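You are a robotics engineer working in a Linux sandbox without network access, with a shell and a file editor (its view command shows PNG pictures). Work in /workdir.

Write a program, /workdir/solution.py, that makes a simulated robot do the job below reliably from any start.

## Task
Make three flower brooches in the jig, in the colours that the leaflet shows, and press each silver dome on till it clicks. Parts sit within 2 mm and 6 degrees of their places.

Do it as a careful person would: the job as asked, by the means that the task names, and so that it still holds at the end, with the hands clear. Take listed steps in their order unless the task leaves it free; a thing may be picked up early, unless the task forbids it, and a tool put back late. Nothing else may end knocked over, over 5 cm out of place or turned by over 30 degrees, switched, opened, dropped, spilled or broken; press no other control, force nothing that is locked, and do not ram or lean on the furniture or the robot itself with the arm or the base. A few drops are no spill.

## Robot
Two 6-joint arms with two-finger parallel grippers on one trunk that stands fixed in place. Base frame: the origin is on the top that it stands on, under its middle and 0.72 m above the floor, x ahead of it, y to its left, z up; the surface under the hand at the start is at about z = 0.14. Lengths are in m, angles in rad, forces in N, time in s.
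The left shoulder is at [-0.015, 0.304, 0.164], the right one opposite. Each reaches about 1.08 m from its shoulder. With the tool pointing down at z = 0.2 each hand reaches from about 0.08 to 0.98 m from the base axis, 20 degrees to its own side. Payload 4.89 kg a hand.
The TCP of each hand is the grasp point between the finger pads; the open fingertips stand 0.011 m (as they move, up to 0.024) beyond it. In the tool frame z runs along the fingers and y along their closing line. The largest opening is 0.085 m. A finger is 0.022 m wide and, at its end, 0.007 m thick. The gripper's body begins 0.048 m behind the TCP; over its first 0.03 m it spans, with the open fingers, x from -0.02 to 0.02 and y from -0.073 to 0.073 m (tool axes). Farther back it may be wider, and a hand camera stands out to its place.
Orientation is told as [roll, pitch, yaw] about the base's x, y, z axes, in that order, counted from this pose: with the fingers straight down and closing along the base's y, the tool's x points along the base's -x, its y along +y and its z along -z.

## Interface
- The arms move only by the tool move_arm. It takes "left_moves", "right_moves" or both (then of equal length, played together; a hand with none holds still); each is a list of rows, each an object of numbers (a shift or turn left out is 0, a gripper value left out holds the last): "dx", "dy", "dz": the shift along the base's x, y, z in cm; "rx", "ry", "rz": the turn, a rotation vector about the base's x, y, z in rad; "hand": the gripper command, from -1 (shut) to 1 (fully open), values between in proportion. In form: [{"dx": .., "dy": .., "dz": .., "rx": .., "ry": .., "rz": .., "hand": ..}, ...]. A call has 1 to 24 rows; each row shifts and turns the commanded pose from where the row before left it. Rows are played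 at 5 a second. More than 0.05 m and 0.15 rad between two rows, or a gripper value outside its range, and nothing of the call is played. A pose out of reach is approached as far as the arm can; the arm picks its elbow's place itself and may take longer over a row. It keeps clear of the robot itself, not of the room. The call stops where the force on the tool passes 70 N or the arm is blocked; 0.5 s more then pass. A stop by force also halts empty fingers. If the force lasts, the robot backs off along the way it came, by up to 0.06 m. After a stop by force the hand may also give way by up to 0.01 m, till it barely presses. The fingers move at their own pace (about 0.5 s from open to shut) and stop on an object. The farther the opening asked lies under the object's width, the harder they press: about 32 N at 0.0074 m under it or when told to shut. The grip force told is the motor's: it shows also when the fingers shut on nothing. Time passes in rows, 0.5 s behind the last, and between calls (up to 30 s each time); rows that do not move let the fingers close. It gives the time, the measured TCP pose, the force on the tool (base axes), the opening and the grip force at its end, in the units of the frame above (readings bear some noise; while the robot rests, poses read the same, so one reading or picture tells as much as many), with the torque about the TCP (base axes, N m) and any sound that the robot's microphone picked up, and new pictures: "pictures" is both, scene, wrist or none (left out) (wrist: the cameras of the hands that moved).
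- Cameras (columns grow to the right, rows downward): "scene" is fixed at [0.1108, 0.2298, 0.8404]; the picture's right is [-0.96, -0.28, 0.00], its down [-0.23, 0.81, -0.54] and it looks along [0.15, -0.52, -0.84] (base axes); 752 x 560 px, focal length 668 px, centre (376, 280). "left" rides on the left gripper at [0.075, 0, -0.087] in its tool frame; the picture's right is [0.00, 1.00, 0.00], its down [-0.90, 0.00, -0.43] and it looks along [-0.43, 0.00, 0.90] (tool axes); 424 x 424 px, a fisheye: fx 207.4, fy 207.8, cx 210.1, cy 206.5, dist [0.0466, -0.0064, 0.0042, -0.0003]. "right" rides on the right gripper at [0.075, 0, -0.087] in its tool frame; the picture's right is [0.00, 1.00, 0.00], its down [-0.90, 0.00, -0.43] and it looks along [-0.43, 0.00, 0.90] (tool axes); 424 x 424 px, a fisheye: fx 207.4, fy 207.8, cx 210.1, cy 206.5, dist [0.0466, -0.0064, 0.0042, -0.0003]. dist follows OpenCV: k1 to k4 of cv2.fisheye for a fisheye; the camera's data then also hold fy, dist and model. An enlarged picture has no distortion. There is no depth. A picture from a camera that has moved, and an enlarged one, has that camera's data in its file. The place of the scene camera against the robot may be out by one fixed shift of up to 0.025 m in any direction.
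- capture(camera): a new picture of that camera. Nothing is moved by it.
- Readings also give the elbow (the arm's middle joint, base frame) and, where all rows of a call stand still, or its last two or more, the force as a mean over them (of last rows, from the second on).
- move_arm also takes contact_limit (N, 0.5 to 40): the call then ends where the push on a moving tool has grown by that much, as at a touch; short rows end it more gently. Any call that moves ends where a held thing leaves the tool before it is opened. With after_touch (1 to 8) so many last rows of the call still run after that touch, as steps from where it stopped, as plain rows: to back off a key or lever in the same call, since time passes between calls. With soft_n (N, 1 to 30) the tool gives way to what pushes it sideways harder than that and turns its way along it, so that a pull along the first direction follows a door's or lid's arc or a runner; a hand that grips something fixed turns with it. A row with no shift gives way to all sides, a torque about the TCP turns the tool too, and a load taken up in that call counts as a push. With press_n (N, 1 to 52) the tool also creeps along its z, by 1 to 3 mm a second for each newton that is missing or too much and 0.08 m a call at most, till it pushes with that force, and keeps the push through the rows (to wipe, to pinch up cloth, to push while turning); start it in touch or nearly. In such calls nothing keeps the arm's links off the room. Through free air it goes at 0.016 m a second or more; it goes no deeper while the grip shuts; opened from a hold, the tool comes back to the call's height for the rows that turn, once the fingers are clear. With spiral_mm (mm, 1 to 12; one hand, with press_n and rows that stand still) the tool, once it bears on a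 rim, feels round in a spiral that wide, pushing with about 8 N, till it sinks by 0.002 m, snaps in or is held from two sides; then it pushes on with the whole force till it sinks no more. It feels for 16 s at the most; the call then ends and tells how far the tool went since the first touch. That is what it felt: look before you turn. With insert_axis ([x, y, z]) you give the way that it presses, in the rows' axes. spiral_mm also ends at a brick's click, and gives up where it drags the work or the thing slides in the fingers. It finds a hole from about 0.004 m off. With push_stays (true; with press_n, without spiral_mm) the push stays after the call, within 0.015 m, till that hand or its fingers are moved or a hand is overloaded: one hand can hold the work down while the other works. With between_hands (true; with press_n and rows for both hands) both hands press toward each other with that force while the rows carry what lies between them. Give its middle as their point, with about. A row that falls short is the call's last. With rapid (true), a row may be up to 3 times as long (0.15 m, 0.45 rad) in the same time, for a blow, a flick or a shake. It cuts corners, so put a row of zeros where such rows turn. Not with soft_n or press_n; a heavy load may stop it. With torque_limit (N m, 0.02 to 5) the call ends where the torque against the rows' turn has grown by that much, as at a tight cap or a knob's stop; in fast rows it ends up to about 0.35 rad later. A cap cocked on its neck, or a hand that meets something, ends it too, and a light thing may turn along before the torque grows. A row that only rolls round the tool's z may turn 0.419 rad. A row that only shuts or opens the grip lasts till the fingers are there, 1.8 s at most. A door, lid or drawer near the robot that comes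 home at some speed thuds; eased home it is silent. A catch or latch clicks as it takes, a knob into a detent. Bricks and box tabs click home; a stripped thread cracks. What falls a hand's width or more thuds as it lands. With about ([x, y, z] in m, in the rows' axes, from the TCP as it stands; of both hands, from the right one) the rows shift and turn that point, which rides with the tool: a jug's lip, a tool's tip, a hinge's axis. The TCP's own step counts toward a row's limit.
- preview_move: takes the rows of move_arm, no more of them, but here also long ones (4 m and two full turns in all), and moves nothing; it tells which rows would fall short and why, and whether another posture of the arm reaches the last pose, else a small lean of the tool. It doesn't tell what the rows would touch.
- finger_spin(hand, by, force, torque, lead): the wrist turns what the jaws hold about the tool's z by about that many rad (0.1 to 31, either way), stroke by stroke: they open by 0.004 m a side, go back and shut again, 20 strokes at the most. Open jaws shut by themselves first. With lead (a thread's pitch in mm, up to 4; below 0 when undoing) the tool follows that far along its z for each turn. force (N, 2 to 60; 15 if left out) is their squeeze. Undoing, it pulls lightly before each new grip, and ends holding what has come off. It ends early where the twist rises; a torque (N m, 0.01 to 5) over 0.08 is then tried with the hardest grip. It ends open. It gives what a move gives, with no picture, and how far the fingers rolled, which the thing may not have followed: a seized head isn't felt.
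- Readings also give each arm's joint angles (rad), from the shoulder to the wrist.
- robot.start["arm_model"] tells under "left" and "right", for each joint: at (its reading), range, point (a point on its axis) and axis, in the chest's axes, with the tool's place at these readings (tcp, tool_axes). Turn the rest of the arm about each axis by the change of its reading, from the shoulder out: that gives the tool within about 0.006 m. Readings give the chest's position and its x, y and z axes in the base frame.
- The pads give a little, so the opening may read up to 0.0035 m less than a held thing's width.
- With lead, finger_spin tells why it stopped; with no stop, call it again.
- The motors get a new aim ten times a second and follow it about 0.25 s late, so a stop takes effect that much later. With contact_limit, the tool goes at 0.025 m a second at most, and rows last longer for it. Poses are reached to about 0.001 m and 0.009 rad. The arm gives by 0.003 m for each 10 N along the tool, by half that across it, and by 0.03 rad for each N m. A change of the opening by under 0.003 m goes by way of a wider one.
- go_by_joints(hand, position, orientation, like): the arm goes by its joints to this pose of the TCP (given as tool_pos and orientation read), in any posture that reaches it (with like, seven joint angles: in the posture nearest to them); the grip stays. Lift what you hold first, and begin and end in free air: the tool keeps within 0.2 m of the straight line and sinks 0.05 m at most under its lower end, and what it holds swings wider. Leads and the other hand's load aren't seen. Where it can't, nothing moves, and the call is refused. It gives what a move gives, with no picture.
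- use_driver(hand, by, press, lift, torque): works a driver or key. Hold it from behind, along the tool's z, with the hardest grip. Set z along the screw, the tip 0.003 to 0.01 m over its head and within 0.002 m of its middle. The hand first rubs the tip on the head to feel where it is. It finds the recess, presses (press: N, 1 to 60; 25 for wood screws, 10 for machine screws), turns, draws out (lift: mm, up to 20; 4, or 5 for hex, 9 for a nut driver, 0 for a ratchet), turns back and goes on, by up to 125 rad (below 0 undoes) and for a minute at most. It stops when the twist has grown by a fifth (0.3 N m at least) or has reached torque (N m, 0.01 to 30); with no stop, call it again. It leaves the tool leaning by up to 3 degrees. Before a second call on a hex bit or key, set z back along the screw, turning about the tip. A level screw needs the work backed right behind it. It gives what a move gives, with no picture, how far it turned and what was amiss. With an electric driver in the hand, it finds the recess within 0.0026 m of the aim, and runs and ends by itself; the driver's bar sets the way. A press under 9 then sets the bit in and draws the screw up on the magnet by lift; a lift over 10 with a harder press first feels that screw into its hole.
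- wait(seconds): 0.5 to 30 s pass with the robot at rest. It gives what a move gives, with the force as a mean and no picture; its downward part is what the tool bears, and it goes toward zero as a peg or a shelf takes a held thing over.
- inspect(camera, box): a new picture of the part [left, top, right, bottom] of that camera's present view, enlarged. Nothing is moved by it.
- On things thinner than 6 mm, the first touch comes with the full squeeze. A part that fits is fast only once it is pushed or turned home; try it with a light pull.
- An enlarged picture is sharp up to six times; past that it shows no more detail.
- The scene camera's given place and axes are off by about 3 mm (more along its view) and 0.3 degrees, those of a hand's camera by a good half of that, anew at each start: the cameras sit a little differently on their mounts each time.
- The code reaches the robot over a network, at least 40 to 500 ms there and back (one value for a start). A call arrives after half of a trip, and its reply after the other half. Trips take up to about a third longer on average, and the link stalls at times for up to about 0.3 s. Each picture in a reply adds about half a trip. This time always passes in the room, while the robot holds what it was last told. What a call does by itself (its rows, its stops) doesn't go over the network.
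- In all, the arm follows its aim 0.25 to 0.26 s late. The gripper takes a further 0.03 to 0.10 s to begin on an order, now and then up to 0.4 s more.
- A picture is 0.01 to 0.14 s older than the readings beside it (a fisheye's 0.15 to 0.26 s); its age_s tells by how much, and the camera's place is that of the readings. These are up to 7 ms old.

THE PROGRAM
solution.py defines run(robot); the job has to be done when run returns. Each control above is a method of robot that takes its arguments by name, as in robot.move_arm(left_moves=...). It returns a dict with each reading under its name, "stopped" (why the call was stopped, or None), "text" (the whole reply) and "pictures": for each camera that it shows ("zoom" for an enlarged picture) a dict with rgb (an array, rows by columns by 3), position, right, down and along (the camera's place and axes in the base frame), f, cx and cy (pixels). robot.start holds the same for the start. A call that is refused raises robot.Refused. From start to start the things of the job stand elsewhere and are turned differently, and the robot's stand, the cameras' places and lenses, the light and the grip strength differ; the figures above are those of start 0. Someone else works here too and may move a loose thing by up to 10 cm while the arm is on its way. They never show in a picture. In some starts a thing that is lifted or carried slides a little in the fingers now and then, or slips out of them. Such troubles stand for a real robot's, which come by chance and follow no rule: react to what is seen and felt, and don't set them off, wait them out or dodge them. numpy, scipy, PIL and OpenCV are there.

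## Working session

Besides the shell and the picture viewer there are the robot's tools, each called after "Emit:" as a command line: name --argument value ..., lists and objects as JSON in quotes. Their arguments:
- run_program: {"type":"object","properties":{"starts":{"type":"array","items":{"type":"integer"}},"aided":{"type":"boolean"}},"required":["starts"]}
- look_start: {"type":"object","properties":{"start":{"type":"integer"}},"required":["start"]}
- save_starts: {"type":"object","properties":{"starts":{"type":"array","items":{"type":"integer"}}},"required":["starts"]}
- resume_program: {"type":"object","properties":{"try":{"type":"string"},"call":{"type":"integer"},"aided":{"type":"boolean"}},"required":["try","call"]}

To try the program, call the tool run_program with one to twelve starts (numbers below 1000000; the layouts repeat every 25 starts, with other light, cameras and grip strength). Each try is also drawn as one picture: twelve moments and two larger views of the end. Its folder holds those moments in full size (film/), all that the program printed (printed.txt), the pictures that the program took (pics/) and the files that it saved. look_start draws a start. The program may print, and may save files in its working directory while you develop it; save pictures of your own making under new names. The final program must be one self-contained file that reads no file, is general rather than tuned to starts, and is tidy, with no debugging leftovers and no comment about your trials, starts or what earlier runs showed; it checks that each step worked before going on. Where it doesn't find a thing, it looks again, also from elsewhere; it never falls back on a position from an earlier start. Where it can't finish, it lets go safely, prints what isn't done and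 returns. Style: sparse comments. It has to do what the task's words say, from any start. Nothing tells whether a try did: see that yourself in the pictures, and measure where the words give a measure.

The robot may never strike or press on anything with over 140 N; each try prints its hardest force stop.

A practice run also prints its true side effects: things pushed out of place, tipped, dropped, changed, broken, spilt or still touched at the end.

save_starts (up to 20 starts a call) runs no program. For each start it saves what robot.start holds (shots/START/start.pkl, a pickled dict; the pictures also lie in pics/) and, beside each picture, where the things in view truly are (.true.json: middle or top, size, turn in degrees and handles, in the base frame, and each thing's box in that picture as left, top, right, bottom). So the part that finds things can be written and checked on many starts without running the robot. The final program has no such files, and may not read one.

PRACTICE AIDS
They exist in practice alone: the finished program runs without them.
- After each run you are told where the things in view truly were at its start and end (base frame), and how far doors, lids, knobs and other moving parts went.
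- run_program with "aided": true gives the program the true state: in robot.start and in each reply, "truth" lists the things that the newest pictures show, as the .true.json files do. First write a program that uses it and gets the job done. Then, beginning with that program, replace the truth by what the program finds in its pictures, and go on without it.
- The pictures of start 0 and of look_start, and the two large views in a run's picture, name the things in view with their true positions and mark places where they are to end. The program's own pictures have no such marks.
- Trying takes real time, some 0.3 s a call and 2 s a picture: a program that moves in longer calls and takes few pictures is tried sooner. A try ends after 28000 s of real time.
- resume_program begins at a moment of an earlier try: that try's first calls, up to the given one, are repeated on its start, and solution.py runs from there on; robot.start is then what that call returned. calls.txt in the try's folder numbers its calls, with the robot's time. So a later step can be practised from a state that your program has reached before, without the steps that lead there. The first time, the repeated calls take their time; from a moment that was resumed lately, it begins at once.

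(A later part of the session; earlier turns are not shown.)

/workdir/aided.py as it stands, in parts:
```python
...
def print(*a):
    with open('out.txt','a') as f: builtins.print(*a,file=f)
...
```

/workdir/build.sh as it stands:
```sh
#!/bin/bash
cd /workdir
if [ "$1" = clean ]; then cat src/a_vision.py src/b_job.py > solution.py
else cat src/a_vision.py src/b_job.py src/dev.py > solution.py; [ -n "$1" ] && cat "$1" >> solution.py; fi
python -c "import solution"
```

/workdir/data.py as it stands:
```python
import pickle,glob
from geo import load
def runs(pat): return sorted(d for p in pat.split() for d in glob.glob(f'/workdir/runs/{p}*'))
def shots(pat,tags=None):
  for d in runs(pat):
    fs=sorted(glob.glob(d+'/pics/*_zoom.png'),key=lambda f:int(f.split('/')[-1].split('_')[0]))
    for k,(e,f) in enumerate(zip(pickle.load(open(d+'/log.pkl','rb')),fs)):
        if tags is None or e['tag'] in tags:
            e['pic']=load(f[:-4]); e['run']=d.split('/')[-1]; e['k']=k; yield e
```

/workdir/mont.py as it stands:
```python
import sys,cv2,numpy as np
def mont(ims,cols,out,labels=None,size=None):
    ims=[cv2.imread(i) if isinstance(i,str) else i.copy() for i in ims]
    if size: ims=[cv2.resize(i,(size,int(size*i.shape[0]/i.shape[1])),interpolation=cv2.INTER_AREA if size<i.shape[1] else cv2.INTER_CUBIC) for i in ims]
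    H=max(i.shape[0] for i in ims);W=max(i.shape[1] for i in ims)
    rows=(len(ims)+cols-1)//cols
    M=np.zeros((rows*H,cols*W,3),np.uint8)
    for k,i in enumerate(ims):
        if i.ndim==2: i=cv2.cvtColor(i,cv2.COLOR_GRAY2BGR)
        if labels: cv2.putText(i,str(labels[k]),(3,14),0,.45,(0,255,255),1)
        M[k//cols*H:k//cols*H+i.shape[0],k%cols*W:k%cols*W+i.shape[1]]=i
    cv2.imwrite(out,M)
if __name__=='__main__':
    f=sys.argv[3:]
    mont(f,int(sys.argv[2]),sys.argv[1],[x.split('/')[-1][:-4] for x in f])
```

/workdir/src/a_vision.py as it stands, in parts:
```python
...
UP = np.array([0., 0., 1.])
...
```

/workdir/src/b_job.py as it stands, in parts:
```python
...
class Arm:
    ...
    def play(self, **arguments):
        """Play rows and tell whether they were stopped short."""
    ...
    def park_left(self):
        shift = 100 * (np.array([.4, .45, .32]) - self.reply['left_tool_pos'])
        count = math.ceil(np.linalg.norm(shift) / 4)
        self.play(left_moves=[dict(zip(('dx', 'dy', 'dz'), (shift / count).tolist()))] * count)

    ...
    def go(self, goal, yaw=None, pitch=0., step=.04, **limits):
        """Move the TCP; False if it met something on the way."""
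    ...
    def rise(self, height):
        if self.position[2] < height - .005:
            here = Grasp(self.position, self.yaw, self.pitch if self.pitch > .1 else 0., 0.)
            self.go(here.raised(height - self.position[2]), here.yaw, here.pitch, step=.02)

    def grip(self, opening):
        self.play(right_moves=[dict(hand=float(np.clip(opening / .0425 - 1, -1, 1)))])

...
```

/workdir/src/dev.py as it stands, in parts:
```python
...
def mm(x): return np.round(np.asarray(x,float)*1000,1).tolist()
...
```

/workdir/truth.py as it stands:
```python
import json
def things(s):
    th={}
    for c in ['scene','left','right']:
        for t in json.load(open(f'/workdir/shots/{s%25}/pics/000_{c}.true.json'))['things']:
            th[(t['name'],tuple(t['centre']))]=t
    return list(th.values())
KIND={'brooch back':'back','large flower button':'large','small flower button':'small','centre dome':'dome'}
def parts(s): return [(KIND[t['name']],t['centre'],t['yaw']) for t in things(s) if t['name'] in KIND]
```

```bash
cd /workdir; awk '/===== dome 2/{f=1} f' runs/012_start1/out.txt | cut -c1-230 | head -40; echo; awk '/===== back 0/{f=1} /===== back 1/{f=0} f' runs/012_start2/out.txt | cut -c1-250;  awk '/===== large flower 0/{f=1} f' runs/012_start2/out.txt | cut -c1-250 | head -40
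```

```text
 532.2 c399 > add ===== dome 2
 532.2 c399 > pick_up ('dome', '', [273.7, -496.2, 0.0], 'd0.227')
 536.7 c403   fit pick_up #105 dome  s0.69 at [271.4, -494.6, 0.0] d [-2.3, 1.6, 0.0] 
 536.7 c403 > seize (-35, 15, [267.8, -492.1, 27.9], 'crowd 4.77')
 536.7 c404     ! go [277.8, -499.4, 72.5] [-0.4, 1.1, 2.6] 0.0334 ['stops so far: 1, the hardest at 70 N', 'stopped in row 1 (right hand): the force on the tool passed its limit at 70 N (the readings are from after the stop); the
 538.5 c405     ! go [277.9, -499.3, 72.3] [-0.8, 0.7, 1.9] 0.0334 ['stops so far: 1, the hardest at 70 N']
 539.8 c405 < seize (False, [277.9, -499.3, 72.3], 0.0334, '')
 540.8 c406 < pick_up FAIL
 540.8 c406 > pick_up ('dome', '', [271.4, -494.6, 0.0], 'd0.224')
 543.2 c410   fit pick_up #106 dome  s0.69 at [271.5, -494.6, 0.0] d [0.1, 0.0, 0.0] 
 543.2 c410 > seize (-34, 15, [267.9, -492.1, 27.9], 'crowd 4.77')
 543.2 c411     ! go [277.0, -499.0, 72.3] [-0.4, -0.2, 1.7] 0.0334 ['stops so far: 2, the hardest at 70 N', 'stopped in row 1 (right hand): the force on the tool passed its limit at 70 N (the readings are from after the stop); th
 545.0 c412     ! go [277.0, -499.0, 72.4] [-0.5, 0.7, 0.9] 0.0334 ['stops so far: 2, the hardest at 70 N']
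 546.2 c412 < seize (False, [277.0, -499.0, 72.4], 0.0334, '')
 547.2 c413 < pick_up FAIL
 547.2 c413 > pick_up ('dome', '', [271.5, -494.6, 0.0], 'd0.225')
 549.6 c417   fit pick_up #107 dome  s0.69 at [271.5, -494.6, 0.0] d [0.0, 0.0, 0.0] 
 549.6 c417 > seize (-34, 15, [267.9, -492.1, 27.9], 'crowd 4.77')
 549.6 c418     ! go [275.6, -498.3, 72.8] [0.7, -0.5, 0.1] 0.0334 ['stops so far: 3, the hardest at 70 N', 'stopped in row 1 (right hand): the force on the tool passed its limit at 70 N (the readings are from after the stop); the
 551.4 c419     ! go [276.1, -498.3, 72.8] [-0.2, -0.4, 0.5] 0.0334 ['stops so far: 3, the hardest at 70 N']
 552.7 c419 < seize (False, [276.1, -498.3, 72.8], 0.0334, '')
 553.7 c420 < pick_up FAIL
 553.7 c420 > pick_up ('dome', '', [271.5, -494.6, 0.0], 'd0.225')
 556.2 c424   fit pick_up #108 dome  s0.68 at [271.5, -494.6, 0.0] d [0.0, 0.0, 0.0] 
 556.2 c424 > seize (-34, 15, [267.9, -492.1, 27.9], 'crowd 4.77')
 556.2 c425     ! go [276.3, -498.6, 72.7] [-0.6, 0.4, 0.3] 0.0334 ['stops so far: 4, the hardest at 70 N', 'stopped in row 1 (right hand): the force on the tool passed its limit at 70 N (the readings are from after the stop); the
 558.0 c426     ! go [276.5, -498.7, 72.9] [-1.5, 0.4, 1.2] 0.0334 ['stops so far: 4, the hardest at 70 N']
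 559.2 c426 < seize (False, [276.5, -498.7, 72.9], 0.0334, '')
 560.3 c427 < pick_up FAIL
 560.3 c427 > pick_up ('dome', '', [271.5, -494.6, 0.0], 'd0.225')
 562.7 c431   fit pick_up #109 dome  s0.69 at [271.4, -494.4, 0.0] d [-0.1, 0.2, 0.0] 
 562.7 c431 > seize (-34, 15, [267.8, -491.9, 27.9], 'crowd 4.77')
 562.7 c432     ! go [275.9, -497.7, 72.6] [-0.6, 1.4, -0.4] 0.0334 ['stops so far: 5, the hardest at 70 N', 'stopped in row 1 (right hand): the force on the tool passed its limit at 70 N (the readings are from after the stop); th
 564.5 c433     ! go [276.1, -497.7, 72.7] [1.1, 0.6, 2.4] 0.0334 ['stops so far: 5, the hardest at 70 N']
 565.8 c433 < seize (False, [276.1, -497.7, 72.7], 0.0334, '')
 566.8 c434 < pick_up FAIL
 566.8 c434 > pick_up ('dome', '', [271.4, -494.4, 0.0], 'd0.224')
 569.3 c438   fit pick_up #110 dome  s0.68 at [271.4, -494.5, 0.0] d [0.0, -0.1, 0.0] 
 569.3 c438 > seize (-34, 15, [267.8, -492.0, 27.9], 'crowd 4.77')
 569.3 c439     ! go [276.1, -499.0, 72.7] [0.0, -0.2, 0.3] 0.0334 ['stops so far: 6, the hardest at 70 N', 'stopped in row 1 (right hand): the force on the tool passed its limit at 70 N (the readings are from after the stop); the

  73.3 c71 > add ===== back 0
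  73.3 c71 > pick_up ('back', '', [306.6, -142.7, 0.0], 'd0.371')
  79.1 c75   fit pick_up #57 back  s0.64 at [310.7, -143.8, 0.0] d [4.1, -1.1, 0.0] 
  79.1 c75 > seize (48, 0, [310.7, -143.8, 35.1], 'crowd 0.00')
  86.1 c81   fit seize #58 back  s0.43 at [309.5, -142.8, 0.0] d [-1.2, 1.0, 0.0] 
  86.1 c81 < seize (True, [310.3, -144.1, 35.8], 0.0057, [-0.7, 0.0, 35.8])
  87.8 c82 > fit 
  91.6 c85   jig [-0.4, 0.3] s0.60
  91.6 c85   fit track #59 back  s0.41 at [332.4, -429.4, 24.1] d [0.0, 0.0, -1.0] 
  95.0 c89     ! <genexpr> [330.5, -430.2, 51.0] [0.6, 0.3, 1.2] 0.0057 []
  97.0 c90     ! fit [330.8, -428.6, 49.6] [-0.4, -0.9, -0.1] 0.0057 ['the right tool went since the first touch: [-0.0002, 0.0017, -0.0012]', 'stopped in row 2 (right hand): it sank and bears again, or is held from two sides; the commanded pose is n
 102.7 c91     ! <genexpr> [330.9, -428.7, 49.5] [0.4, -1.4, 0.2] 0.0057 []
 104.9 c92   let go at [332.1, -429.6, 11.3] [-0.8, -2.5, 1.8]
 106.1 c93 > sits 
 108.5 c96   jig [-0.2, 0.2] s0.73
 108.5 c96   fit sits #60 back  s0.45 at [332.9, -429.3, 10.0] d [0.3, 0.6, 0.0] 
 187.2 c161 > add ===== large flower 0
 187.2 c161 > pick_up ('large flower', 'green', [134.2, -312.9, 0.0], 'd0.130')
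 192.3 c165   fit pick_up #72 large flower green s0.79 at [138.1, -311.9, 0.0] d [3.9, 1.0, 0.0] yaw 15.4
 192.3 c165 > seize (69, 35, [140.8, -304.7, 24.3], 'crowd 0.00')
 198.3 c170   fit seize #73 large flower green s0.73 at [136.5, -312.4, 0.0] d [-1.6, -0.5, 0.0] yaw 14.8
 198.3 c170 < seize (True, [140.4, -304.7, 24.2], 0.0507, [-6.9, 1.1, 24.7])
 200.4 c171 > set_down 
 204.7 c174     ! <genexpr> [214.2, -162.2, 24.3] [-0.9, 0.3, -0.4] 0.0507 []
 207.4 c174   let go at [211.2, -170.3, 0.1] [-0.9, 0.3, -0.4]
 210.4 c176 > pick_up ('large flower', 'green', [211.2, -170.3, 0.0], 'd0.292')
 213.7 c180   fit pick_up #74 large flower green s0.74 at [210.4, -169.4, 0.0] d [-0.8, 0.9, 0.0] yaw 22.4
 213.7 c180 > seize (418, 0, [209.2, -168.6, 22.0], 'crowd 0.00')
 221.2 c186   fit seize #75 large flower green s0.72 at [208.9, -169.4, 0.0] d [-1.5, 0.0, 0.0] yaw 23.0
 221.2 c186 < seize (True, [208.8, -169.2, 21.5], 0.0479, [0.2, -0.2, 21.5])
 223.0 c187 > fit 
 227.0 c190   jig [-0.2, -0.1] s0.45
 227.0 c190   fit track #76 large flower green s0.77 at [333.2, -429.6, 49.2] d [-0.2, 0.2, 0.2] yaw -0.6
 232.3 c196     ! <genexpr> [332.3, -430.4, 64.7] [-0.9, 0.0, 1.2] 0.0479 []
 233.7 c197     ! fit [334.2, -430.1, 54.8] [0.0, -0.3, 0.8] 0.0479 ['the right tool went since the first touch: [0.0015, 0.0003, -0.0093]', 'stopped in row 2 (right hand): it sank and bears again, or is held from two sides; the commanded pose is now
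 250.3 c198     ! <genexpr> [334.1, -429.9, 54.8] [-0.4, -0.1, 2.2] 0.0479 []
 252.8 c199 < fit FAIL
 252.8 c199 > set_down 
 258.2 c202     ! <genexpr> [250.3, -191.0, 25.6] [0.3, 0.3, 0.2] 0.0475 []
 260.1 c202   let go at [250.1, -191.2, 3.3] [0.3, 0.3, 0.2]
 262.6 c204 > pick_up ('large flower', 'green', [250.1, -191.2, 0.0], 'd0.298')
 265.1 c208   fit pick_up #77 large flower green s0.74 at [251.3, -190.1, 0.0] d [1.2, 1.1, 0.0] yaw 14.2
 265.1 c208 > seize (410, 0, [250.2, -189.2, 22.0], 'crowd 0.00')
 270.9 c213   fit seize #78 large flower green s0.72 at [249.7, -190.3, 0.0] d [-1.6, -0.2, 0.0] yaw 13.6
 270.9 c213 < seize (True, [250.1, -189.0, 22.4], 0.0477, [1.2, -0.5, 22.4])
 272.7 c214 > fit 
 276.3 c217   jig [-0.3, -0.3] s0.40
 276.3 c217   fit track #79 large flower green s0.75 at [334.1, -428.3, 50.2] d [-0.3, 0.4, 0.8] yaw -0.6
 283.6 c224     ! <genexpr> [331.9, -430.0, 55.8] [-0.3, -0.3, 0.6] 0.0477 []
 286.5 c225 < fit FAIL
 286.5 c225 > set_down 
 291.7 c228     ! <genexpr> [251.3, -189.0, 22.3] [-0.8, -0.4, -0.4] 0.0477 []
 294.2 c228   let go at [250.4, -190.0, -0.3] [-0.8, -0.4, -0.4]
 297.0 c230 > pick_up ('large flower', 'green', [250.4, -190.0, -0.0], 'd0.299')
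 299.4 c234   fit pick_up #80 large flower green s0.74 at [251.1, -189.3, 0.0] d [0.7, 0.7, 0.0] yaw 14.2
 299.4 c234 > seize (410, 0, [250.0, -188.4, 22.0], 'crowd 0.00')
```

View /workdir/runs/012_start1/film.png

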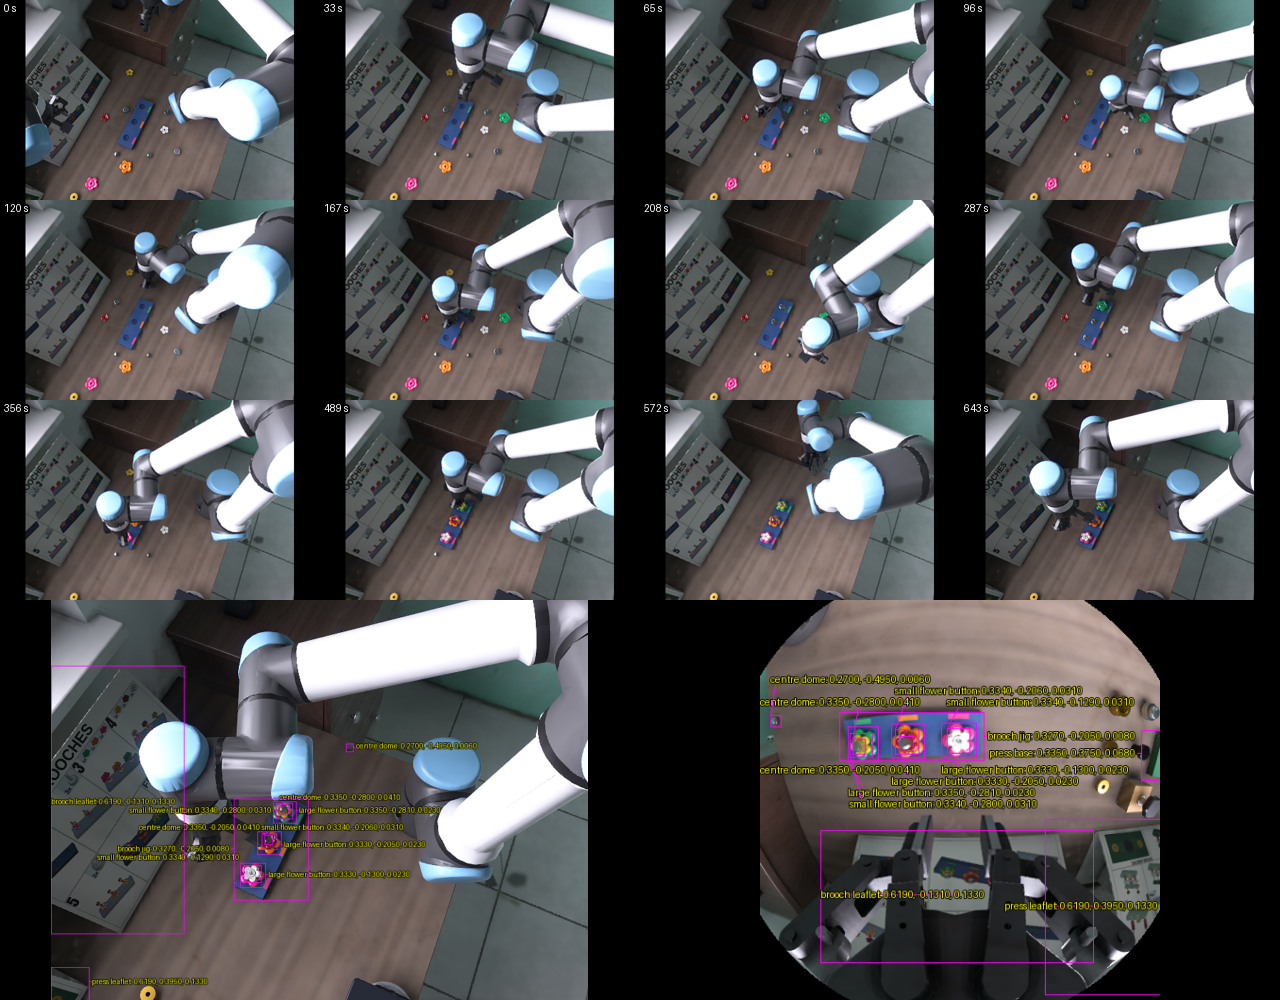

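```bash
cd /workdir && grep -n "stopped in row 1 (right hand): the force" runs/012_start1/out.txt | head -1 | cut -c1-900; grep -n preview runs/012_start1/out.txt | tail -5; ls runs/012_start1/film; python - <<'E'
from truth import things
for s in range(25):
    th=things(s)
    j=[t for t in th if t['name']=='brooch jig']
    print(s,j[0]['centre'] if j else None,[(t['name'],t.get('centre'),t.get('size')) for t in th if 'chest' in t['name'] or 'drawer' in t['name'] or 'table' in t['name']][:2])
E
python - <<'E'
import cv2
from mont import mont
import glob
m=cv2.imread('/workdir/runs/012_start1/map.png')
fs=sorted(glob.glob('/workdir/runs/012_start1/film/*'))
mont([m,fs[10]],2,'/workdir/v/a.png',size=750)
E
```

```text
249: 536.7 c404     ! go [277.8, -499.4, 72.5] [-0.4, 1.1, 2.6] 0.0334 ['stops so far: 1, the hardest at 70 N', 'stopped in row 1 (right hand): the force on the tool passed its limit at 70 N (the readings are from after the stop); the commanded pose is now the measured one']
00_0s.png
01_33s.png
02_65s.png
03_96s.png
04_120s.png
05_167s.png
06_208s.png
07_287s.png
08_356s.png
09_489s.png
10_572s.png
11_643s.png
0 None []
1 None []
2 None []
3 None []
4 None [('top chest drawer', [0.473, -0.97, 0.014], None)]
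5 None []
6 None [('top chest drawer', [0.473, -0.87, 0.014], None)]
7 None [('top chest drawer', [0.473, -0.82, 0.014], None)]
8 [0.327, -0.255, 0.008] []
9 None []
10 [0.327, -0.205, 0.008] []
11 None []
12 None [('top chest drawer', [0.473, -0.87, 0.014], None)]
13 None [('top chest drawer', [0.473, -0.87, 0.014], None)]
14 None []
15 [0.327, -0.255, 0.008] []
16 None []
17 None []
18 None [('top chest drawer', [0.473, -0.87, 0.014], None)]
19 [0.327, -0.255, 0.008] []
20 None []
21 None [('top chest drawer', [0.473, -0.87, 0.014], None)]
22 None []
23 None []
24 None []
```

View /workdir/v/a.png

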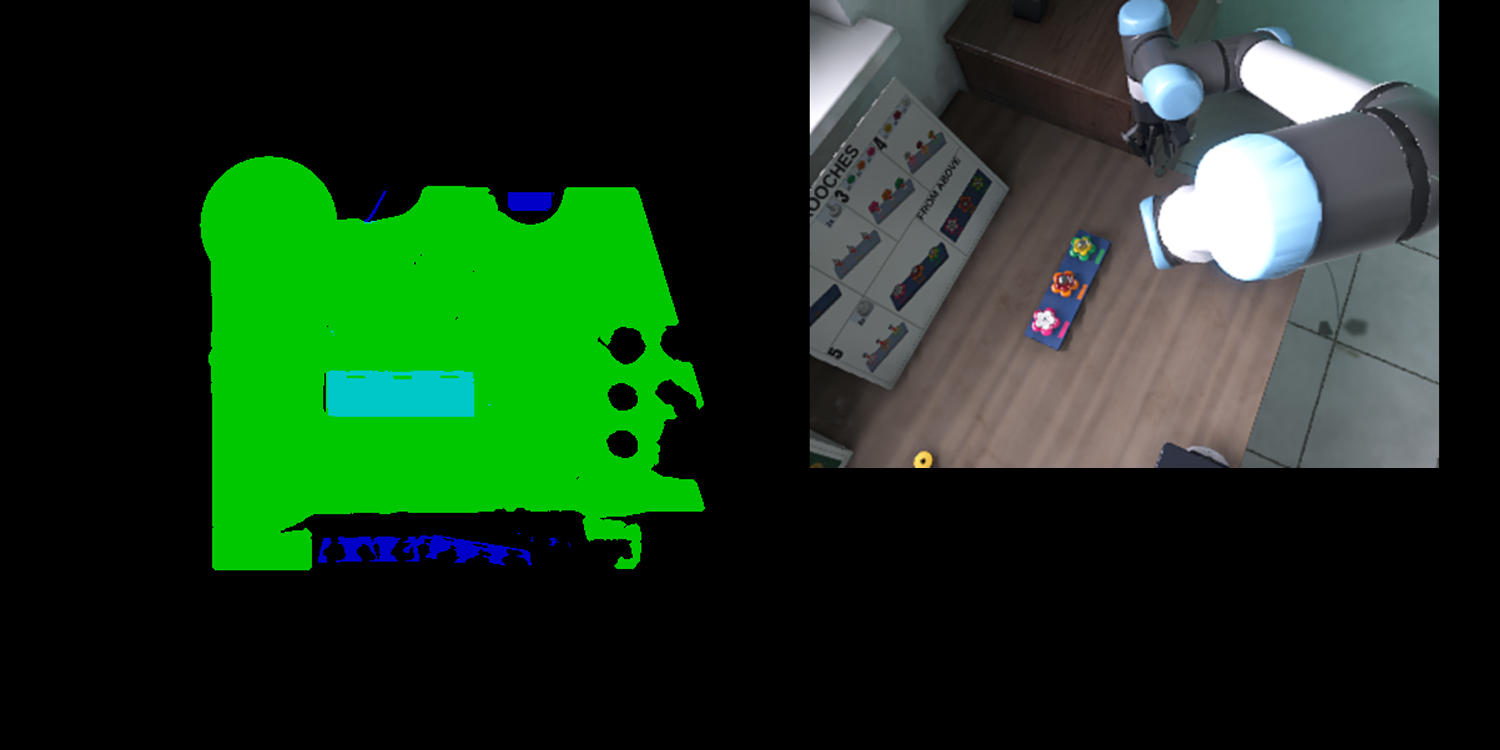

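```bash
cd /workdir && cat geo.py | head -50; python - <<'E'
from truth import *
import numpy as np, json
for s in range(25):
    th=things(s); 
    nut=[t for t in th if t['name']=='thumb nut']; dr=[t for t in th if 'drawer' in t['name']]; j=[t for t in th if t['name']=='brooch jig']
    jy=j[0]['centre'][1] if j else nut[0]['centre'][1]-.355 if nut else dr[0]['centre'][1]+.615 if dr else None
    P=parts(s)
    print(s,len(P),None if jy is None else round(jy,3),[(k,c[0],round(c[1]-jy,3),'d%.2f'%np.hypot(c[0]-.06,c[1]+.42)) for k,c,y in P if jy is not None and (c[1]-jy<-.22 or c[1]-jy>.27 or c[0]>.47)])
E
```

```text
import numpy as np, cv2, json, pickle
from base import project
def load(p):
    d=json.load(open(p+'.json')); d={k:(np.array(v) if isinstance(v,list) else v) for k,v in d.items()}
    d['rgb']=cv2.imread(p+'.png')[...,::-1].copy(); return d
def ortho(pic,c,z,half,res):
    n=int(2*half/res); g=(np.arange(n)-(n-1)/2)*res
    X,Y=np.meshgrid(c[0]+g,c[1]+g,indexing='ij')
    uv=project(pic,np.stack([X,Y,np.full_like(X,z)],-1)).astype(np.float32)
    return cv2.remap(pic['rgb'],uv[...,0],uv[...,1],cv2.INTER_CUBIC)
def grid(im,res,step=.005):
    im=im.copy();n=im.shape[0];c=(n-1)/2
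    for k in range(-30,31):
        p=int(round(c+k*step/res))
        if 0<=p<n:
            o=im.copy();cv2.line(o,(p,0),(p,n),(255,255,0),1);cv2.line(o,(0,p),(n,p),(255,255,0),1);im=cv2.addWeighted(im,.3 if k==0 else .75,o,.7 if k==0 else .25,0)
    return im
0 12 -0.255 [('large', 0.275, 0.293, 'd0.51'), ('small', 0.48, 0.032, 'd0.46'), ('dome', 0.309, -0.264, 'd0.27')]
1 12 -0.205 [('large', 0.376, 0.286, 'd0.59'), ('dome', 0.27, -0.29, 'd0.22')]
2 12 -0.355 [('small', 0.209, -0.222, 'd0.22'), ('dome', 0.476, 0.165, 'd0.48')]
3 12 -0.355 [('large', 0.299, 0.284, 'd0.42'), ('back', 0.206, 0.313, 'd0.41')]
4 12 -0.355 [('small', 0.125, -0.226, 'd0.17'), ('back', 0.482, 0.078, 'd0.45')]
5 12 -0.255 []
6 12 -0.255 []
7 12 -0.205 [('back', 0.471, -0.182, 'd0.41'), ('large', 0.269, 0.278, 'd0.54')]
8 12 -0.255 [('large', 0.567, 0.237, 'd0.65')]
9 12 -0.255 [('back', 0.474, 0.064, 'd0.47')]
10 12 -0.205 [('dome', 0.454, 0.28, 'd0.63'), ('dome', 0.472, 0.066, 'd0.50')]
11 12 -0.355 [('dome', 0.348, -0.241, 'd0.34')]
12 12 -0.255 [('large', 0.473, 0.253, 'd0.59'), ('dome', 0.268, -0.266, 'd0.23')]
13 12 -0.255 [('large', 0.184, 0.283, 'd0.46'), ('small', 0.316, -0.235, 'd0.27'), ('small', 0.179, -0.255, 'd0.15'), ('dome', 0.485, 0.219, 'd0.57')]
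14 12 -0.255 [('large', 0.479, -0.069, 'd0.43'), ('dome', 0.191, -0.275, 'd0.17')]
15 12 -0.255 [('small', 0.381, -0.258, 'd0.33'), ('dome', 0.324, 0.283, 'd0.52')]
16 12 -0.255 [('small', 0.246, -0.238, 'd0.20'), ('back', 0.484, -0.058, 'd0.44'), ('small', 0.161, -0.224, 'd0.12')]
17 12 -0.355 [('back', 0.475, -0.091, 'd0.42'), ('dome', 0.484, 0.167, 'd0.48')]
18 12 -0.255 [('back', 0.484, 0.011, 'd0.46'), ('large', 0.483, -0.154, 'd0.42')]
19 12 -0.255 []
20 12 -0.255 [('large', 0.236, 0.276, 'd0.47'), ('small', 0.254, -0.241, 'd0.21'), ('large', 0.313, 0.283, 'd0.51')]
21 12 -0.255 [('dome', 0.343, -0.258, 'd0.30')]
22 12 -0.355 [('small', 0.182, -0.224, 'd0.20'), ('small', 0.372, -0.279, 'd0.38'), ('dome', 0.306, -0.259, 'd0.31')]
23 12 -0.255 [('large', 0.26, 0.285, 'd0.49'), ('small', 0.43, -0.229, 'd0.38'), ('dome', 0.408, 0.297, 'd0.58')]
24 12 -0.355 []
```

```bash
cd /workdir && python - <<'E'
import cv2, numpy as np
from data import *
from mont import mont
ims=[];lab=[]
for e in shots('012_start1',['scan']):
    if e['k']<60 and e['pos'][1]<-.4:
        im=e['pic']['rgb'][...,::-1]; ims.append(np.clip(im*(100/np.median(im)),0,255).astype(np.uint8)); lab.append(str(e['k'])+str(e['pos']))
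for e in shots('012_start1',['pick_up']):
    if e['k']==105: im=e['pic']['rgb'][...,::-1]; ims.append(np.clip(im*(100/np.median(im)),0,255).astype(np.uint8)); lab.append(str(e['k']))
ims.append(cv2.imread('shots/1/pics/000_right.png')); lab.append('start right')
mont(ims,2,'v/a.png',lab,size=640)
E
```

```text
(no output)
```

View /workdir/v/a.png

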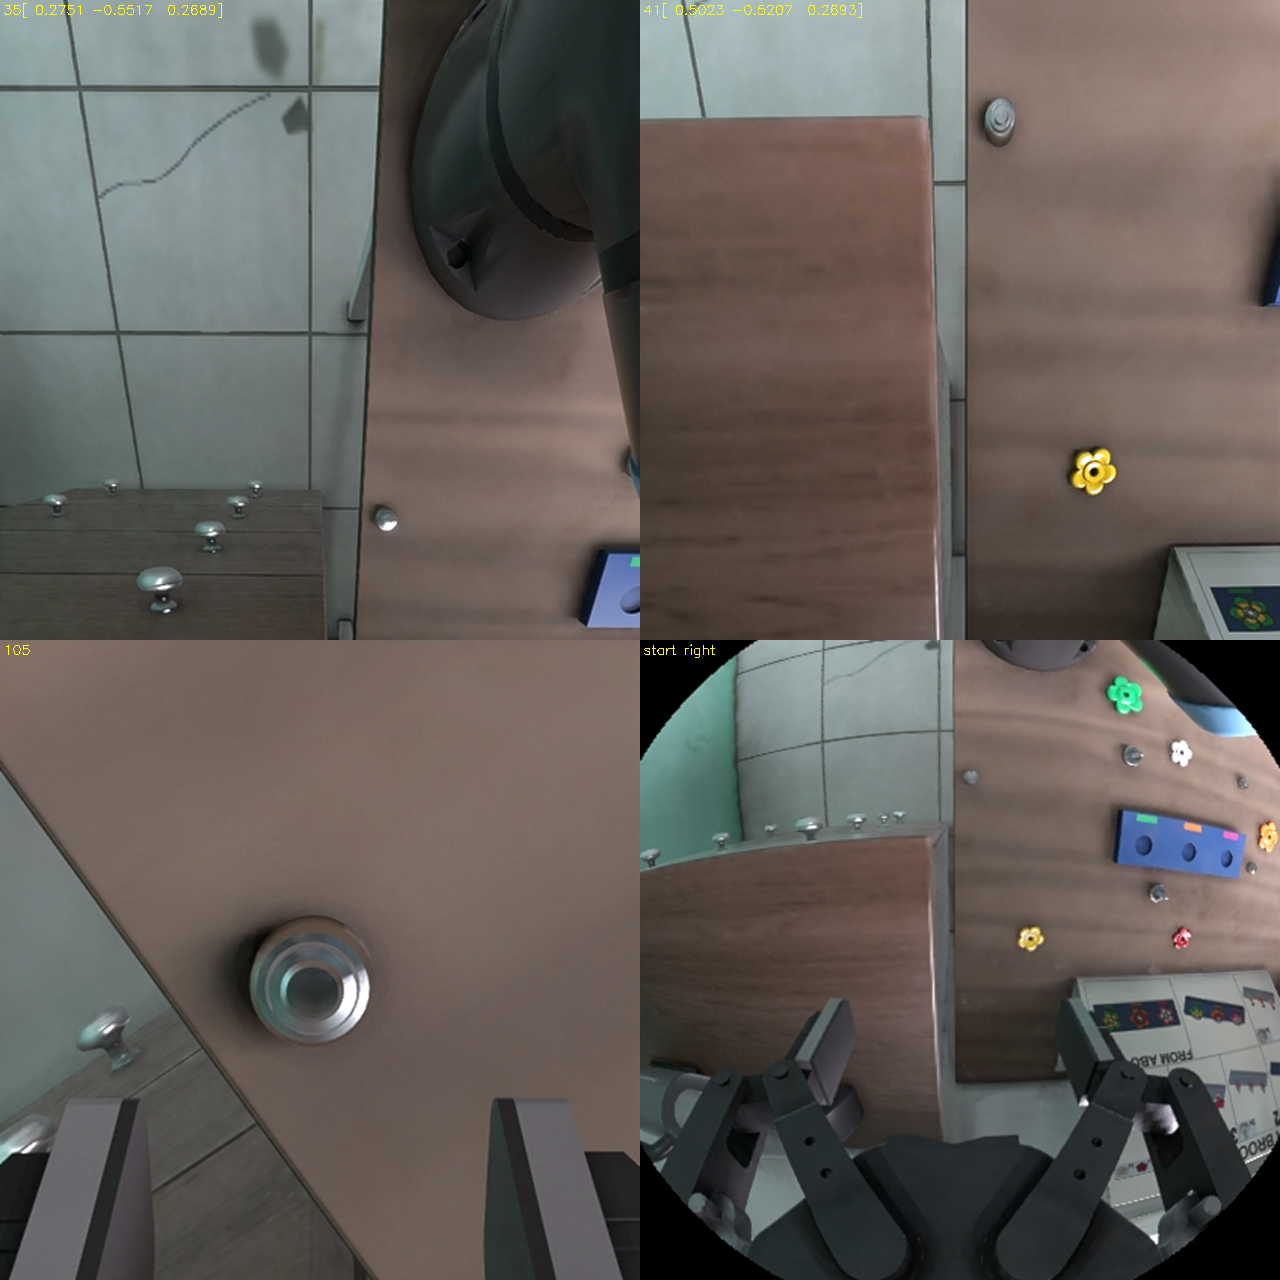

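```bash
cd /workdir && cat > show.py <<'E'
import sys, cv2, numpy as np
from data import *
from mont import mont
run=sys.argv[1]; ks=[int(k) for k in sys.argv[2].split(',')]; cols=int(sys.argv[3]) if len(sys.argv)>3 else 3
ims=[];lab=[]
for e in shots(run):
    if e['k'] in ks:
        im=e['pic']['rgb'][...,::-1]; ims.append(np.clip(im*min(2,100/np.median(im)),0,255).astype(np.uint8)); lab.append('%d %s'%(e['k'],e['tag']))
mont(ims,cols,'v/a.png',lab,size=424)
E
python show.py 012_start2 57,58,59,60,63,76 3; grep -h -E "^.{12} +!|let go|fit sits|FAIL|LOST|straighten|=====" runs/012_start0/out.txt | cut -c1-200
```

```text
  68.3 c65 > add ===== back 0
  77.9 c74 < pick_up FAIL
  97.0 c91     ! <genexpr> [334.0, -329.5, 44.6] [0.8, 0.1, 0.1] 0.0058 []
  99.4 c92   let go at [333.0, -330.0, 10.3] [-0.3, -0.9, -0.7]
 103.0 c96   fit sits #57 back  s0.69 at [332.7, -329.8, 10.0] d [-0.3, 0.5, 0.0] 
 103.0 c96 > add ===== back 1
 118.6 c109     ! <genexpr> [346.0, -461.4, 37.5] [0.5, -0.1, 0.7] 0.0057 []
 121.5 c109   let go at [348.4, -461.1, 0.2] [0.5, -0.1, 0.7]
 141.9 c125     ! <genexpr> [232.8, -170.8, 36.9] [-0.6, 0.5, -0.2] 0.006 []
 144.8 c125   let go at [230.2, -178.9, 0.1] [-0.6, 0.5, -0.2]
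 151.0 c131 < pick_up FAIL
 171.0 c150     ! <genexpr> [334.4, -254.9, 44.6] [-0.6, 0.0, 0.4] 0.0058 []
 173.7 c151   let go at [333.9, -254.8, 9.8] [-0.9, -0.5, -1.4]
 177.2 c155   fit sits #66 back  s0.68 at [332.5, -254.7, 10.0] d [-0.7, 0.6, 0.0] 
 177.2 c155 > add ===== back 2
 181.1 c159 < pick_up FAIL
 202.9 c179     ! <genexpr> [332.5, -179.7, 44.7] [-0.3, 0.2, 0.9] 0.0061 []
 205.4 c180   let go at [332.5, -179.6, 10.7] [-0.2, 0.4, -0.6]
 208.9 c184   fit sits #71 back  s0.68 at [332.5, -179.7, 10.0] d [-0.8, 0.4, 0.0] 
 208.9 c184 > add ===== large flower 0
 232.7 c204     ! <genexpr> [334.7, -331.9, 41.4] [-0.3, -0.1, 0.9] 0.0477 []
 237.1 c205   let go at [334.4, -330.6, 18.9] [-3.6, 0.9, 1.3]
 241.0 c209   fit sits #75 large flower green s0.74 at [334.7, -330.8, 18.5] d [1.5, -0.3, 0.0] yaw -2.2
 241.0 c209 > add ===== large flower 1
 257.9 c222     ! <genexpr> [111.0, -124.7, 25.3] [0.5, 0.0, 0.5] 0.0497 []
 260.9 c222   let go at [109.7, -119.4, -0.0] [0.5, 0.0, 0.5]
 286.6 c244     ! <genexpr> [332.6, -255.7, 44.3] [1.5, -0.3, 0.2] 0.0478 []
 291.1 c245   let go at [332.3, -254.4, 18.8] [0.9, -0.6, 0.7]
 294.6 c249   fit sits #81 large flower orange s0.74 at [332.2, -254.3, 18.5] d [-0.6, 0.3, 0.0] yaw 0.6
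 294.6 c249 > add ===== large flower 2
 322.5 c271     ! <genexpr> [333.5, -180.1, 41.1] [0.0, -1.1, 0.7] 0.0473 []
 327.2 c272   let go at [333.6, -179.3, 18.2] [1.2, 0.4, 0.3]
 330.7 c276   fit sits #85 large flower pink s0.77 at [332.8, -179.1, 18.5] d [-0.5, 1.0, 0.0] yaw -0.6
 330.7 c276 > add ===== small flower 0
 349.1 c290     ! <genexpr> [228.6, -183.0, 26.4] [-0.3, 0.0, 0.8] 0.0347 []
 352.0 c290   let go at [229.1, -180.8, 0.2] [-0.3, 0.0, 0.8]
 375.0 c310     ! <genexpr> [333.7, -331.6, 50.6] [-0.9, -0.1, 0.9] 0.0332 []
 378.5 c311   let go at [333.8, -330.9, 27.1] [-0.1, -0.4, 0.8]
 381.8 c315   fit sits #91 small flower yellow s0.73 at [333.8, -331.1, 26.8] d [0.6, -0.7, 0.0] yaw 0.0
 381.8 c315 > add ===== small flower 1
 405.6 c337     ! <genexpr> [333.7, -254.9, 50.5] [-0.6, -1.1, 0.5] 0.0333 []
 409.1 c338   let go at [333.7, -255.2, 27.3] [-1.9, 0.9, 2.9]
 413.4 c342   fit sits #95 small flower red s0.68 at [334.1, -255.4, 26.8] d [0.8, -0.6, 0.0] yaw -0.9
 413.4 c342 > add ===== small flower 2
 438.3 c364     ! <genexpr> [333.8, -181.4, 50.8] [0.4, 0.3, 1.4] 0.0332 []
 442.1 c365   let go at [333.1, -180.6, 26.4] [0.3, -0.2, 1.4]
 445.4 c369   fit sits #99 small flower white s0.79 at [333.3, -180.9, 26.8] d [0.0, -0.6, 0.0] yaw 0.0
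 445.4 c369 > add ===== dome 0
 463.1 c383     ! <genexpr> [385.4, -441.4, 27.6] [0.0, -0.3, 0.9] 0.0172 []
 465.9 c383   let go at [389.6, -440.3, 0.2] [0.0, -0.3, 0.9]
 471.9 c389 < pick_up FAIL
 491.2 c408     ! <genexpr> [334.4, -330.1, 59.7] [-3.0, -0.5, 12.7] 0.0171 ['heard: snap']
 494.1 c409   let go at [334.9, -330.1, 33.6] [-3.5, -0.3, 14.1]
 498.4 c413   fit sits #106 dome  s0.60 at [333.6, -330.3, 34.5] d [0.7, -0.1, 0.0] 
 498.4 c413 > add ===== dome 1
 522.7 c435     ! <genexpr> [333.0, -254.6, 60.2] [-0.6, -0.6, 8.3] 0.0174 ['heard: snap']
 525.4 c436   let go at [333.0, -254.6, 34.5] [0.0, -1.2, 7.8]
 529.2 c440   fit sits #110 dome  s0.59 at [333.4, -254.5, 34.5] d [-0.3, 0.0, 0.0] 
 529.2 c440 > add ===== dome 2
 550.7 c458     ! <genexpr> [333.6, -179.6, 59.0] [-0.3, -2.8, 10.0] 0.0174 ['heard: snap']
 553.5 c459   let go at [333.4, -179.5, 32.8] [1.7, 0.3, 6.1]
 557.2 c463   fit sits #114 dome  s0.56 at [332.3, -180.0, 34.5] d [-0.8, -0.2, 0.0] 
 559.6 c465   fit sits #115 large flower green s0.75 at [334.3, -330.2, 18.5] d [1.3, -0.1, 0.0] yaw -1.6
 561.0 c467   fit sits #116 small flower yellow s0.74 at [333.9, -330.3, 26.8] d [0.7, -0.2, 0.0] yaw 0.9
 562.4 c469   fit sits #117 dome  s0.58 at [334.0, -330.0, 34.5] d [0.8, 0.1, 0.0] 
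 564.1 c471   fit sits #118 large flower orange s0.74 at [333.9, -254.5, 18.5] d [0.4, -0.1, 0.0] yaw 0.6
 565.5 c473   fit sits #119 small flower red s0.68 at [333.2, -254.8, 26.8] d [0.0, -0.4, 0.0] yaw -1.4
 566.9 c475   fit sits #120 dome  s0.60 at [333.0, -254.5, 34.5] d [-0.2, -0.1, 0.0] 
 568.5 c477   fit sits #121 large flower pink s0.78 at [332.3, -179.5, 18.5] d [-0.9, 0.5, 0.0] yaw 1.0
 570.0 c479   fit sits #122 small flower white s0.79 at [332.2, -180.3, 26.8] d [-1.0, -0.1, 0.0] yaw 1.4
 571.5 c481   fit sits #123 dome  s0.58 at [332.6, -180.1, 34.5] d [-0.7, -0.1, 0.0] 
```

View /workdir/v/a.png

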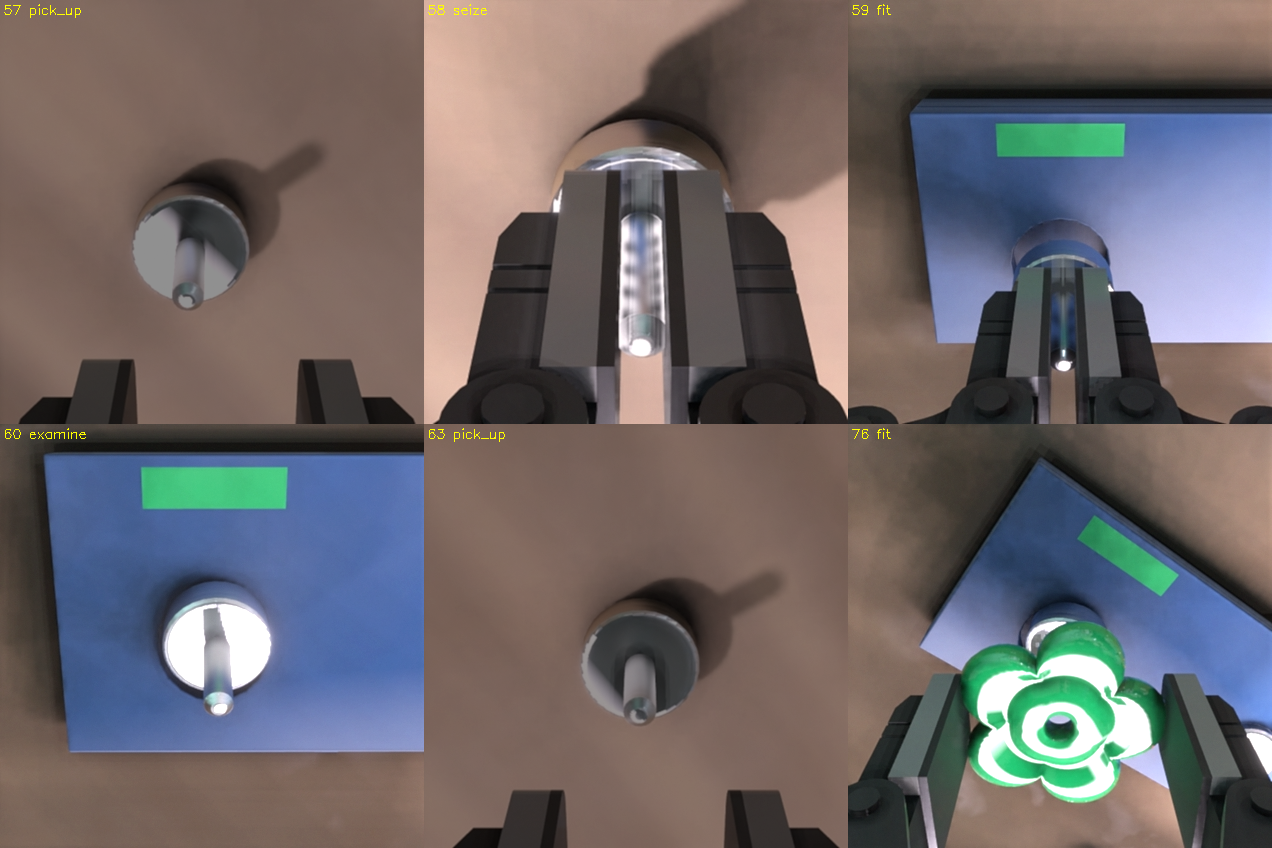

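```bash
cd /workdir && sed -n 80,95p runs/012_start2/calls.txt | cut -c1-420; ls runs/012_start2 | head -20; grep -h -E "FAIL" -B3 runs/012_start0/out.txt | cut -c1-200 | head -30
```

```text
80 86.1 s move_arm
81 86.3 s inspect
82 87.8 s move_arm
83 90.6 s move_arm
84 91.6 s move_arm
85 91.9 s inspect
86 93.0 s move_arm
87 94.0 s move_arm
88 95.0 s move_arm
89 97.0 s move_arm
90 102.7 s move_arm
91 104.0 s move_arm
92 104.9 s move_arm
93 106.1 s move_arm
94 107.5 s move_arm
95 108.5 s move_arm
calls.txt
film
film.png
log.pkl
map.png
out.txt
pics
printed.txt
solution.py
  73.3 c69   fit pick_up #51 back  s0.07 at [412.2, -370.6, 0.0] d [7.4, -1.7, 0.0] 
  75.1 c70 > scan ([404.8, -368.9], 0.2)
  77.9 c74   id #53 [413.8, -308.9] [0.73, 0.09, 0.21, 0.26] -> back 
  77.9 c74 < pick_up FAIL
--
 144.8 c125   let go at [230.2, -178.9, 0.1] [-0.6, 0.5, -0.2]
 147.5 c127 > pick_up ('back', '', [230.2, -178.9, 0.0], 'd0.295')
 151.0 c131   fit pick_up #62 back  s0.63 at [229.7, -178.3, 0.0] d [-0.5, 0.6, 0.0] 
 151.0 c131 < pick_up FAIL
--
 177.2 c155 > add ===== back 2
 177.2 c155 > pick_up ('back', '', [348.4, -461.1, 0.0], 'd0.291')
 181.1 c159   fit pick_up #67 back  s0.60 at [348.2, -461.2, 0.0] d [-0.2, -0.1, 0.0] 
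 181.1 c159 < pick_up FAIL
--
 465.9 c383   let go at [389.6, -440.3, 0.2] [0.0, -0.3, 0.9]
 468.7 c385 > pick_up ('dome', '', [389.6, -440.3, 0.0], 'd0.330')
 471.9 c389   fit pick_up #102 dome  s0.68 at [389.4, -440.5, 0.0] d [-0.2, -0.2, 0.0] 
 471.9 c389 < pick_up FAIL
```

```bash
cd /workdir && cat > src/exp1.py <<'E'

def run(robot):
    arm=Arm(robot); arm.park_left(); arm.rise(.28); arm.go([.4,-.4,.25],0.); arm.grip(0.006)
    rng=np.random.default_rng(1); f=open('exp.txt','w')
    def P(*a): builtins.print(*a,file=f,flush=True)
    def err(g): return mm(arm.position-g)
    for trial in range(9):
        g=np.array([.334,(-.43,-.28,-.13)[trial%3],.08]); yaw=rng.uniform(-.6,.6)
        arm.go(g+[rng.uniform(-.03,.1),rng.uniform(-.1,.1),.04],yaw); arm.go(g+.04*UP,yaw,step=.03); P('trial',trial,err(g),np.round(arm.reply['right_orientation'],4))
        arm.go(g+.012*UP,yaw); P('  12',err(g),np.round(arm.reply['right_orientation'],4))
        mode=trial//3
        for h in (.010,.008,.006,.004,.002,0,-.002,-.004):
            e=g+h*UP-arm.position
            if mode==0: arm.play(right_moves=[dict(dz=-.2)])
            elif mode==1: arm.play(right_moves=[dict(dx=float(100*e[0]),dy=float(100*e[1]),dz=-.2)])
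            else: arm.go(g+h*UP,yaw,contact_limit=4)
            P('  ',mode,h*1000,err(g),np.round(np.array(arm.reply['right_orientation'])-[0,0,yaw],4))
E
./build.sh src/exp1.py
```

```text
(no output)
```

Emit:
run_program --starts '[2,5]'

```text
start 2: the program ran to its end; ended at 116 s after 102 calls; force stops 0; side effects: none; picture: runs/013_start2/film.png
truly, at the start (base frame, m): brooch back middle [0.312, -0.144, 0.016], turned -31.0 degrees; large flower button middle [0.416, -0.221, 0.004], turned 19.0 degrees; small flower button middle [0.17, -0.387, 0.004], turned 4.0 degrees; brooch back middle [0.166, -0.136, 0.016], turned 177.0 degrees; large flower button middle [0.445, -0.107, 0.004], turned -178.0 degrees; small flower button middle [0.327, -0.555, 0.004], turned -176.0 degrees; brooch back middle [0.141, -0.184, 0.016], turned -36.0 degrees; large flower button middle [0.139, -0.311, 0.004], turned 70.0 degrees; small flower button middle [0.209, -0.577, 0.004], turned -176.0 degrees; centre dome middle [0.423, -0.353, 0.006], turned -156.0 degrees; centre dome middle [0.476, -0.19, 0.006], turned -73.0 degrees; centre dome middle [0.217, -0.49, 0.006], turned -13.0 degrees; press spindle middle [0.425, 0.095, 0.044], turned 180.0 degrees; thumb nut middle [0.41, 0.0, 0.008], turned 180.0 degrees; thumb nut middle [0.335, 0.0, 0.008], turned 180.0 degrees; spindle block middle [0.425, 0.095, 0.02], turned -90.0 degrees
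truly, at the end (base frame, m): brooch back middle [0.312, -0.144, 0.016], turned -31.0 degrees; large flower button middle [0.416, -0.221, 0.004], turned 19.0 degrees; small flower button middle [0.17, -0.387, 0.004], turned 4.0 degrees; brooch back middle [0.166, -0.136, 0.016], turned 177.0 degrees; large flower button middle [0.445, -0.107, 0.004], turned -178.0 degrees; small flower button middle [0.327, -0.555, 0.004], turned -176.0 degrees; brooch back middle [0.141, -0.184, 0.016], turned -36.0 degrees; large flower button middle [0.139, -0.311, 0.004], turned 70.0 degrees; small flower button middle [0.209, -0.577, 0.004], turned -176.0 degrees; centre dome middle [0.423, -0.353, 0.006], turned -156.0 degrees; centre dome middle [0.476, -0.19, 0.006], turned -73.0 degrees; centre dome middle [0.217, -0.49, 0.006], turned -13.0 degrees; thumb nut middle [0.335, 0.0, 0.008], turned 180.0 degrees; thumb nut middle [0.41, 0.0, 0.008], turned 180.0 degrees; die ring middle [0.255, 0.005, 0.011], turned -90.0 degrees; upper die middle [0.33, 0.075, 0.017], turned -90.0 degrees

start 5: the program ran to its end; ended at 105 s after 102 calls; force stops 0; side effects: none; picture: runs/013_start5/film.png
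truly, at the start (base frame, m): brooch back middle [0.184, -0.01, 0.016], turned 72.0 degrees; large flower button middle [0.357, -0.021, 0.004], turned 80.0 degrees; small flower button middle [0.403, -0.473, 0.004], turned -94.0 degrees; brooch back middle [0.308, -0.089, 0.016], turned 18.0 degrees; large flower button middle [0.448, -0.35, 0.004], turned 145.0 degrees; small flower button middle [0.238, -0.356, 0.004], turned 53.0 degrees; brooch back middle [0.238, -0.202, 0.016], turned 42.0 degrees; large flower button middle [0.225, -0.13, 0.004], turned -107.0 degrees; small flower button middle [0.278, -0.428, 0.004], turned 63.0 degrees; centre dome middle [0.451, -0.058, 0.006], turned -94.0 degrees; centre dome middle [0.207, -0.256, 0.006], turned -80.0 degrees; centre dome middle [0.446, -0.215, 0.006], turned 123.0 degrees; brooch leaflet middle [0.614, -0.181, 0.133], turned -89.0 degrees; press spindle middle [0.425, 0.195, 0.044], turned -180.0 degrees; thumb nut middle [0.41, 0.1, 0.008], turned -180.0 degrees; spindle block middle [0.425, 0.195, 0.02], turned -90.0 degrees
truly, at the end (base frame, m): brooch back middle [0.184, -0.01, 0.016], turned 72.0 degrees; large flower button middle [0.357, -0.021, 0.004], turned 80.0 degrees; small flower button middle [0.403, -0.473, 0.004], turned -94.0 degrees; brooch back middle [0.308, -0.089, 0.016], turned 18.0 degrees; large flower button middle [0.448, -0.35, 0.004], turned 145.0 degrees; small flower button middle [0.238, -0.356, 0.004], turned 53.0 degrees; brooch back middle [0.238, -0.202, 0.016], turned 42.0 degrees; large flower button middle [0.225, -0.13, 0.004], turned -107.0 degrees; small flower button middle [0.278, -0.428, 0.004], turned 63.0 degrees; centre dome middle [0.451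, -0.058, 0.006], turned -94.0 degrees; centre dome middle [0.207, -0.256, 0.006], turned -80.0 degrees; centre dome middle [0.446, -0.215, 0.006], turned 123.0 degrees; brooch jig middle [0.327, -0.255, 0.008], turned -90.0 degrees; thumb nut middle [0.335, 0.1, 0.008], turned -180.0 degrees; thumb nut middle [0.41, 0.1, 0.008], turned -180.0 degrees; die ring middle [0.255, 0.105, 0.011], turned -90.0 degrees
```

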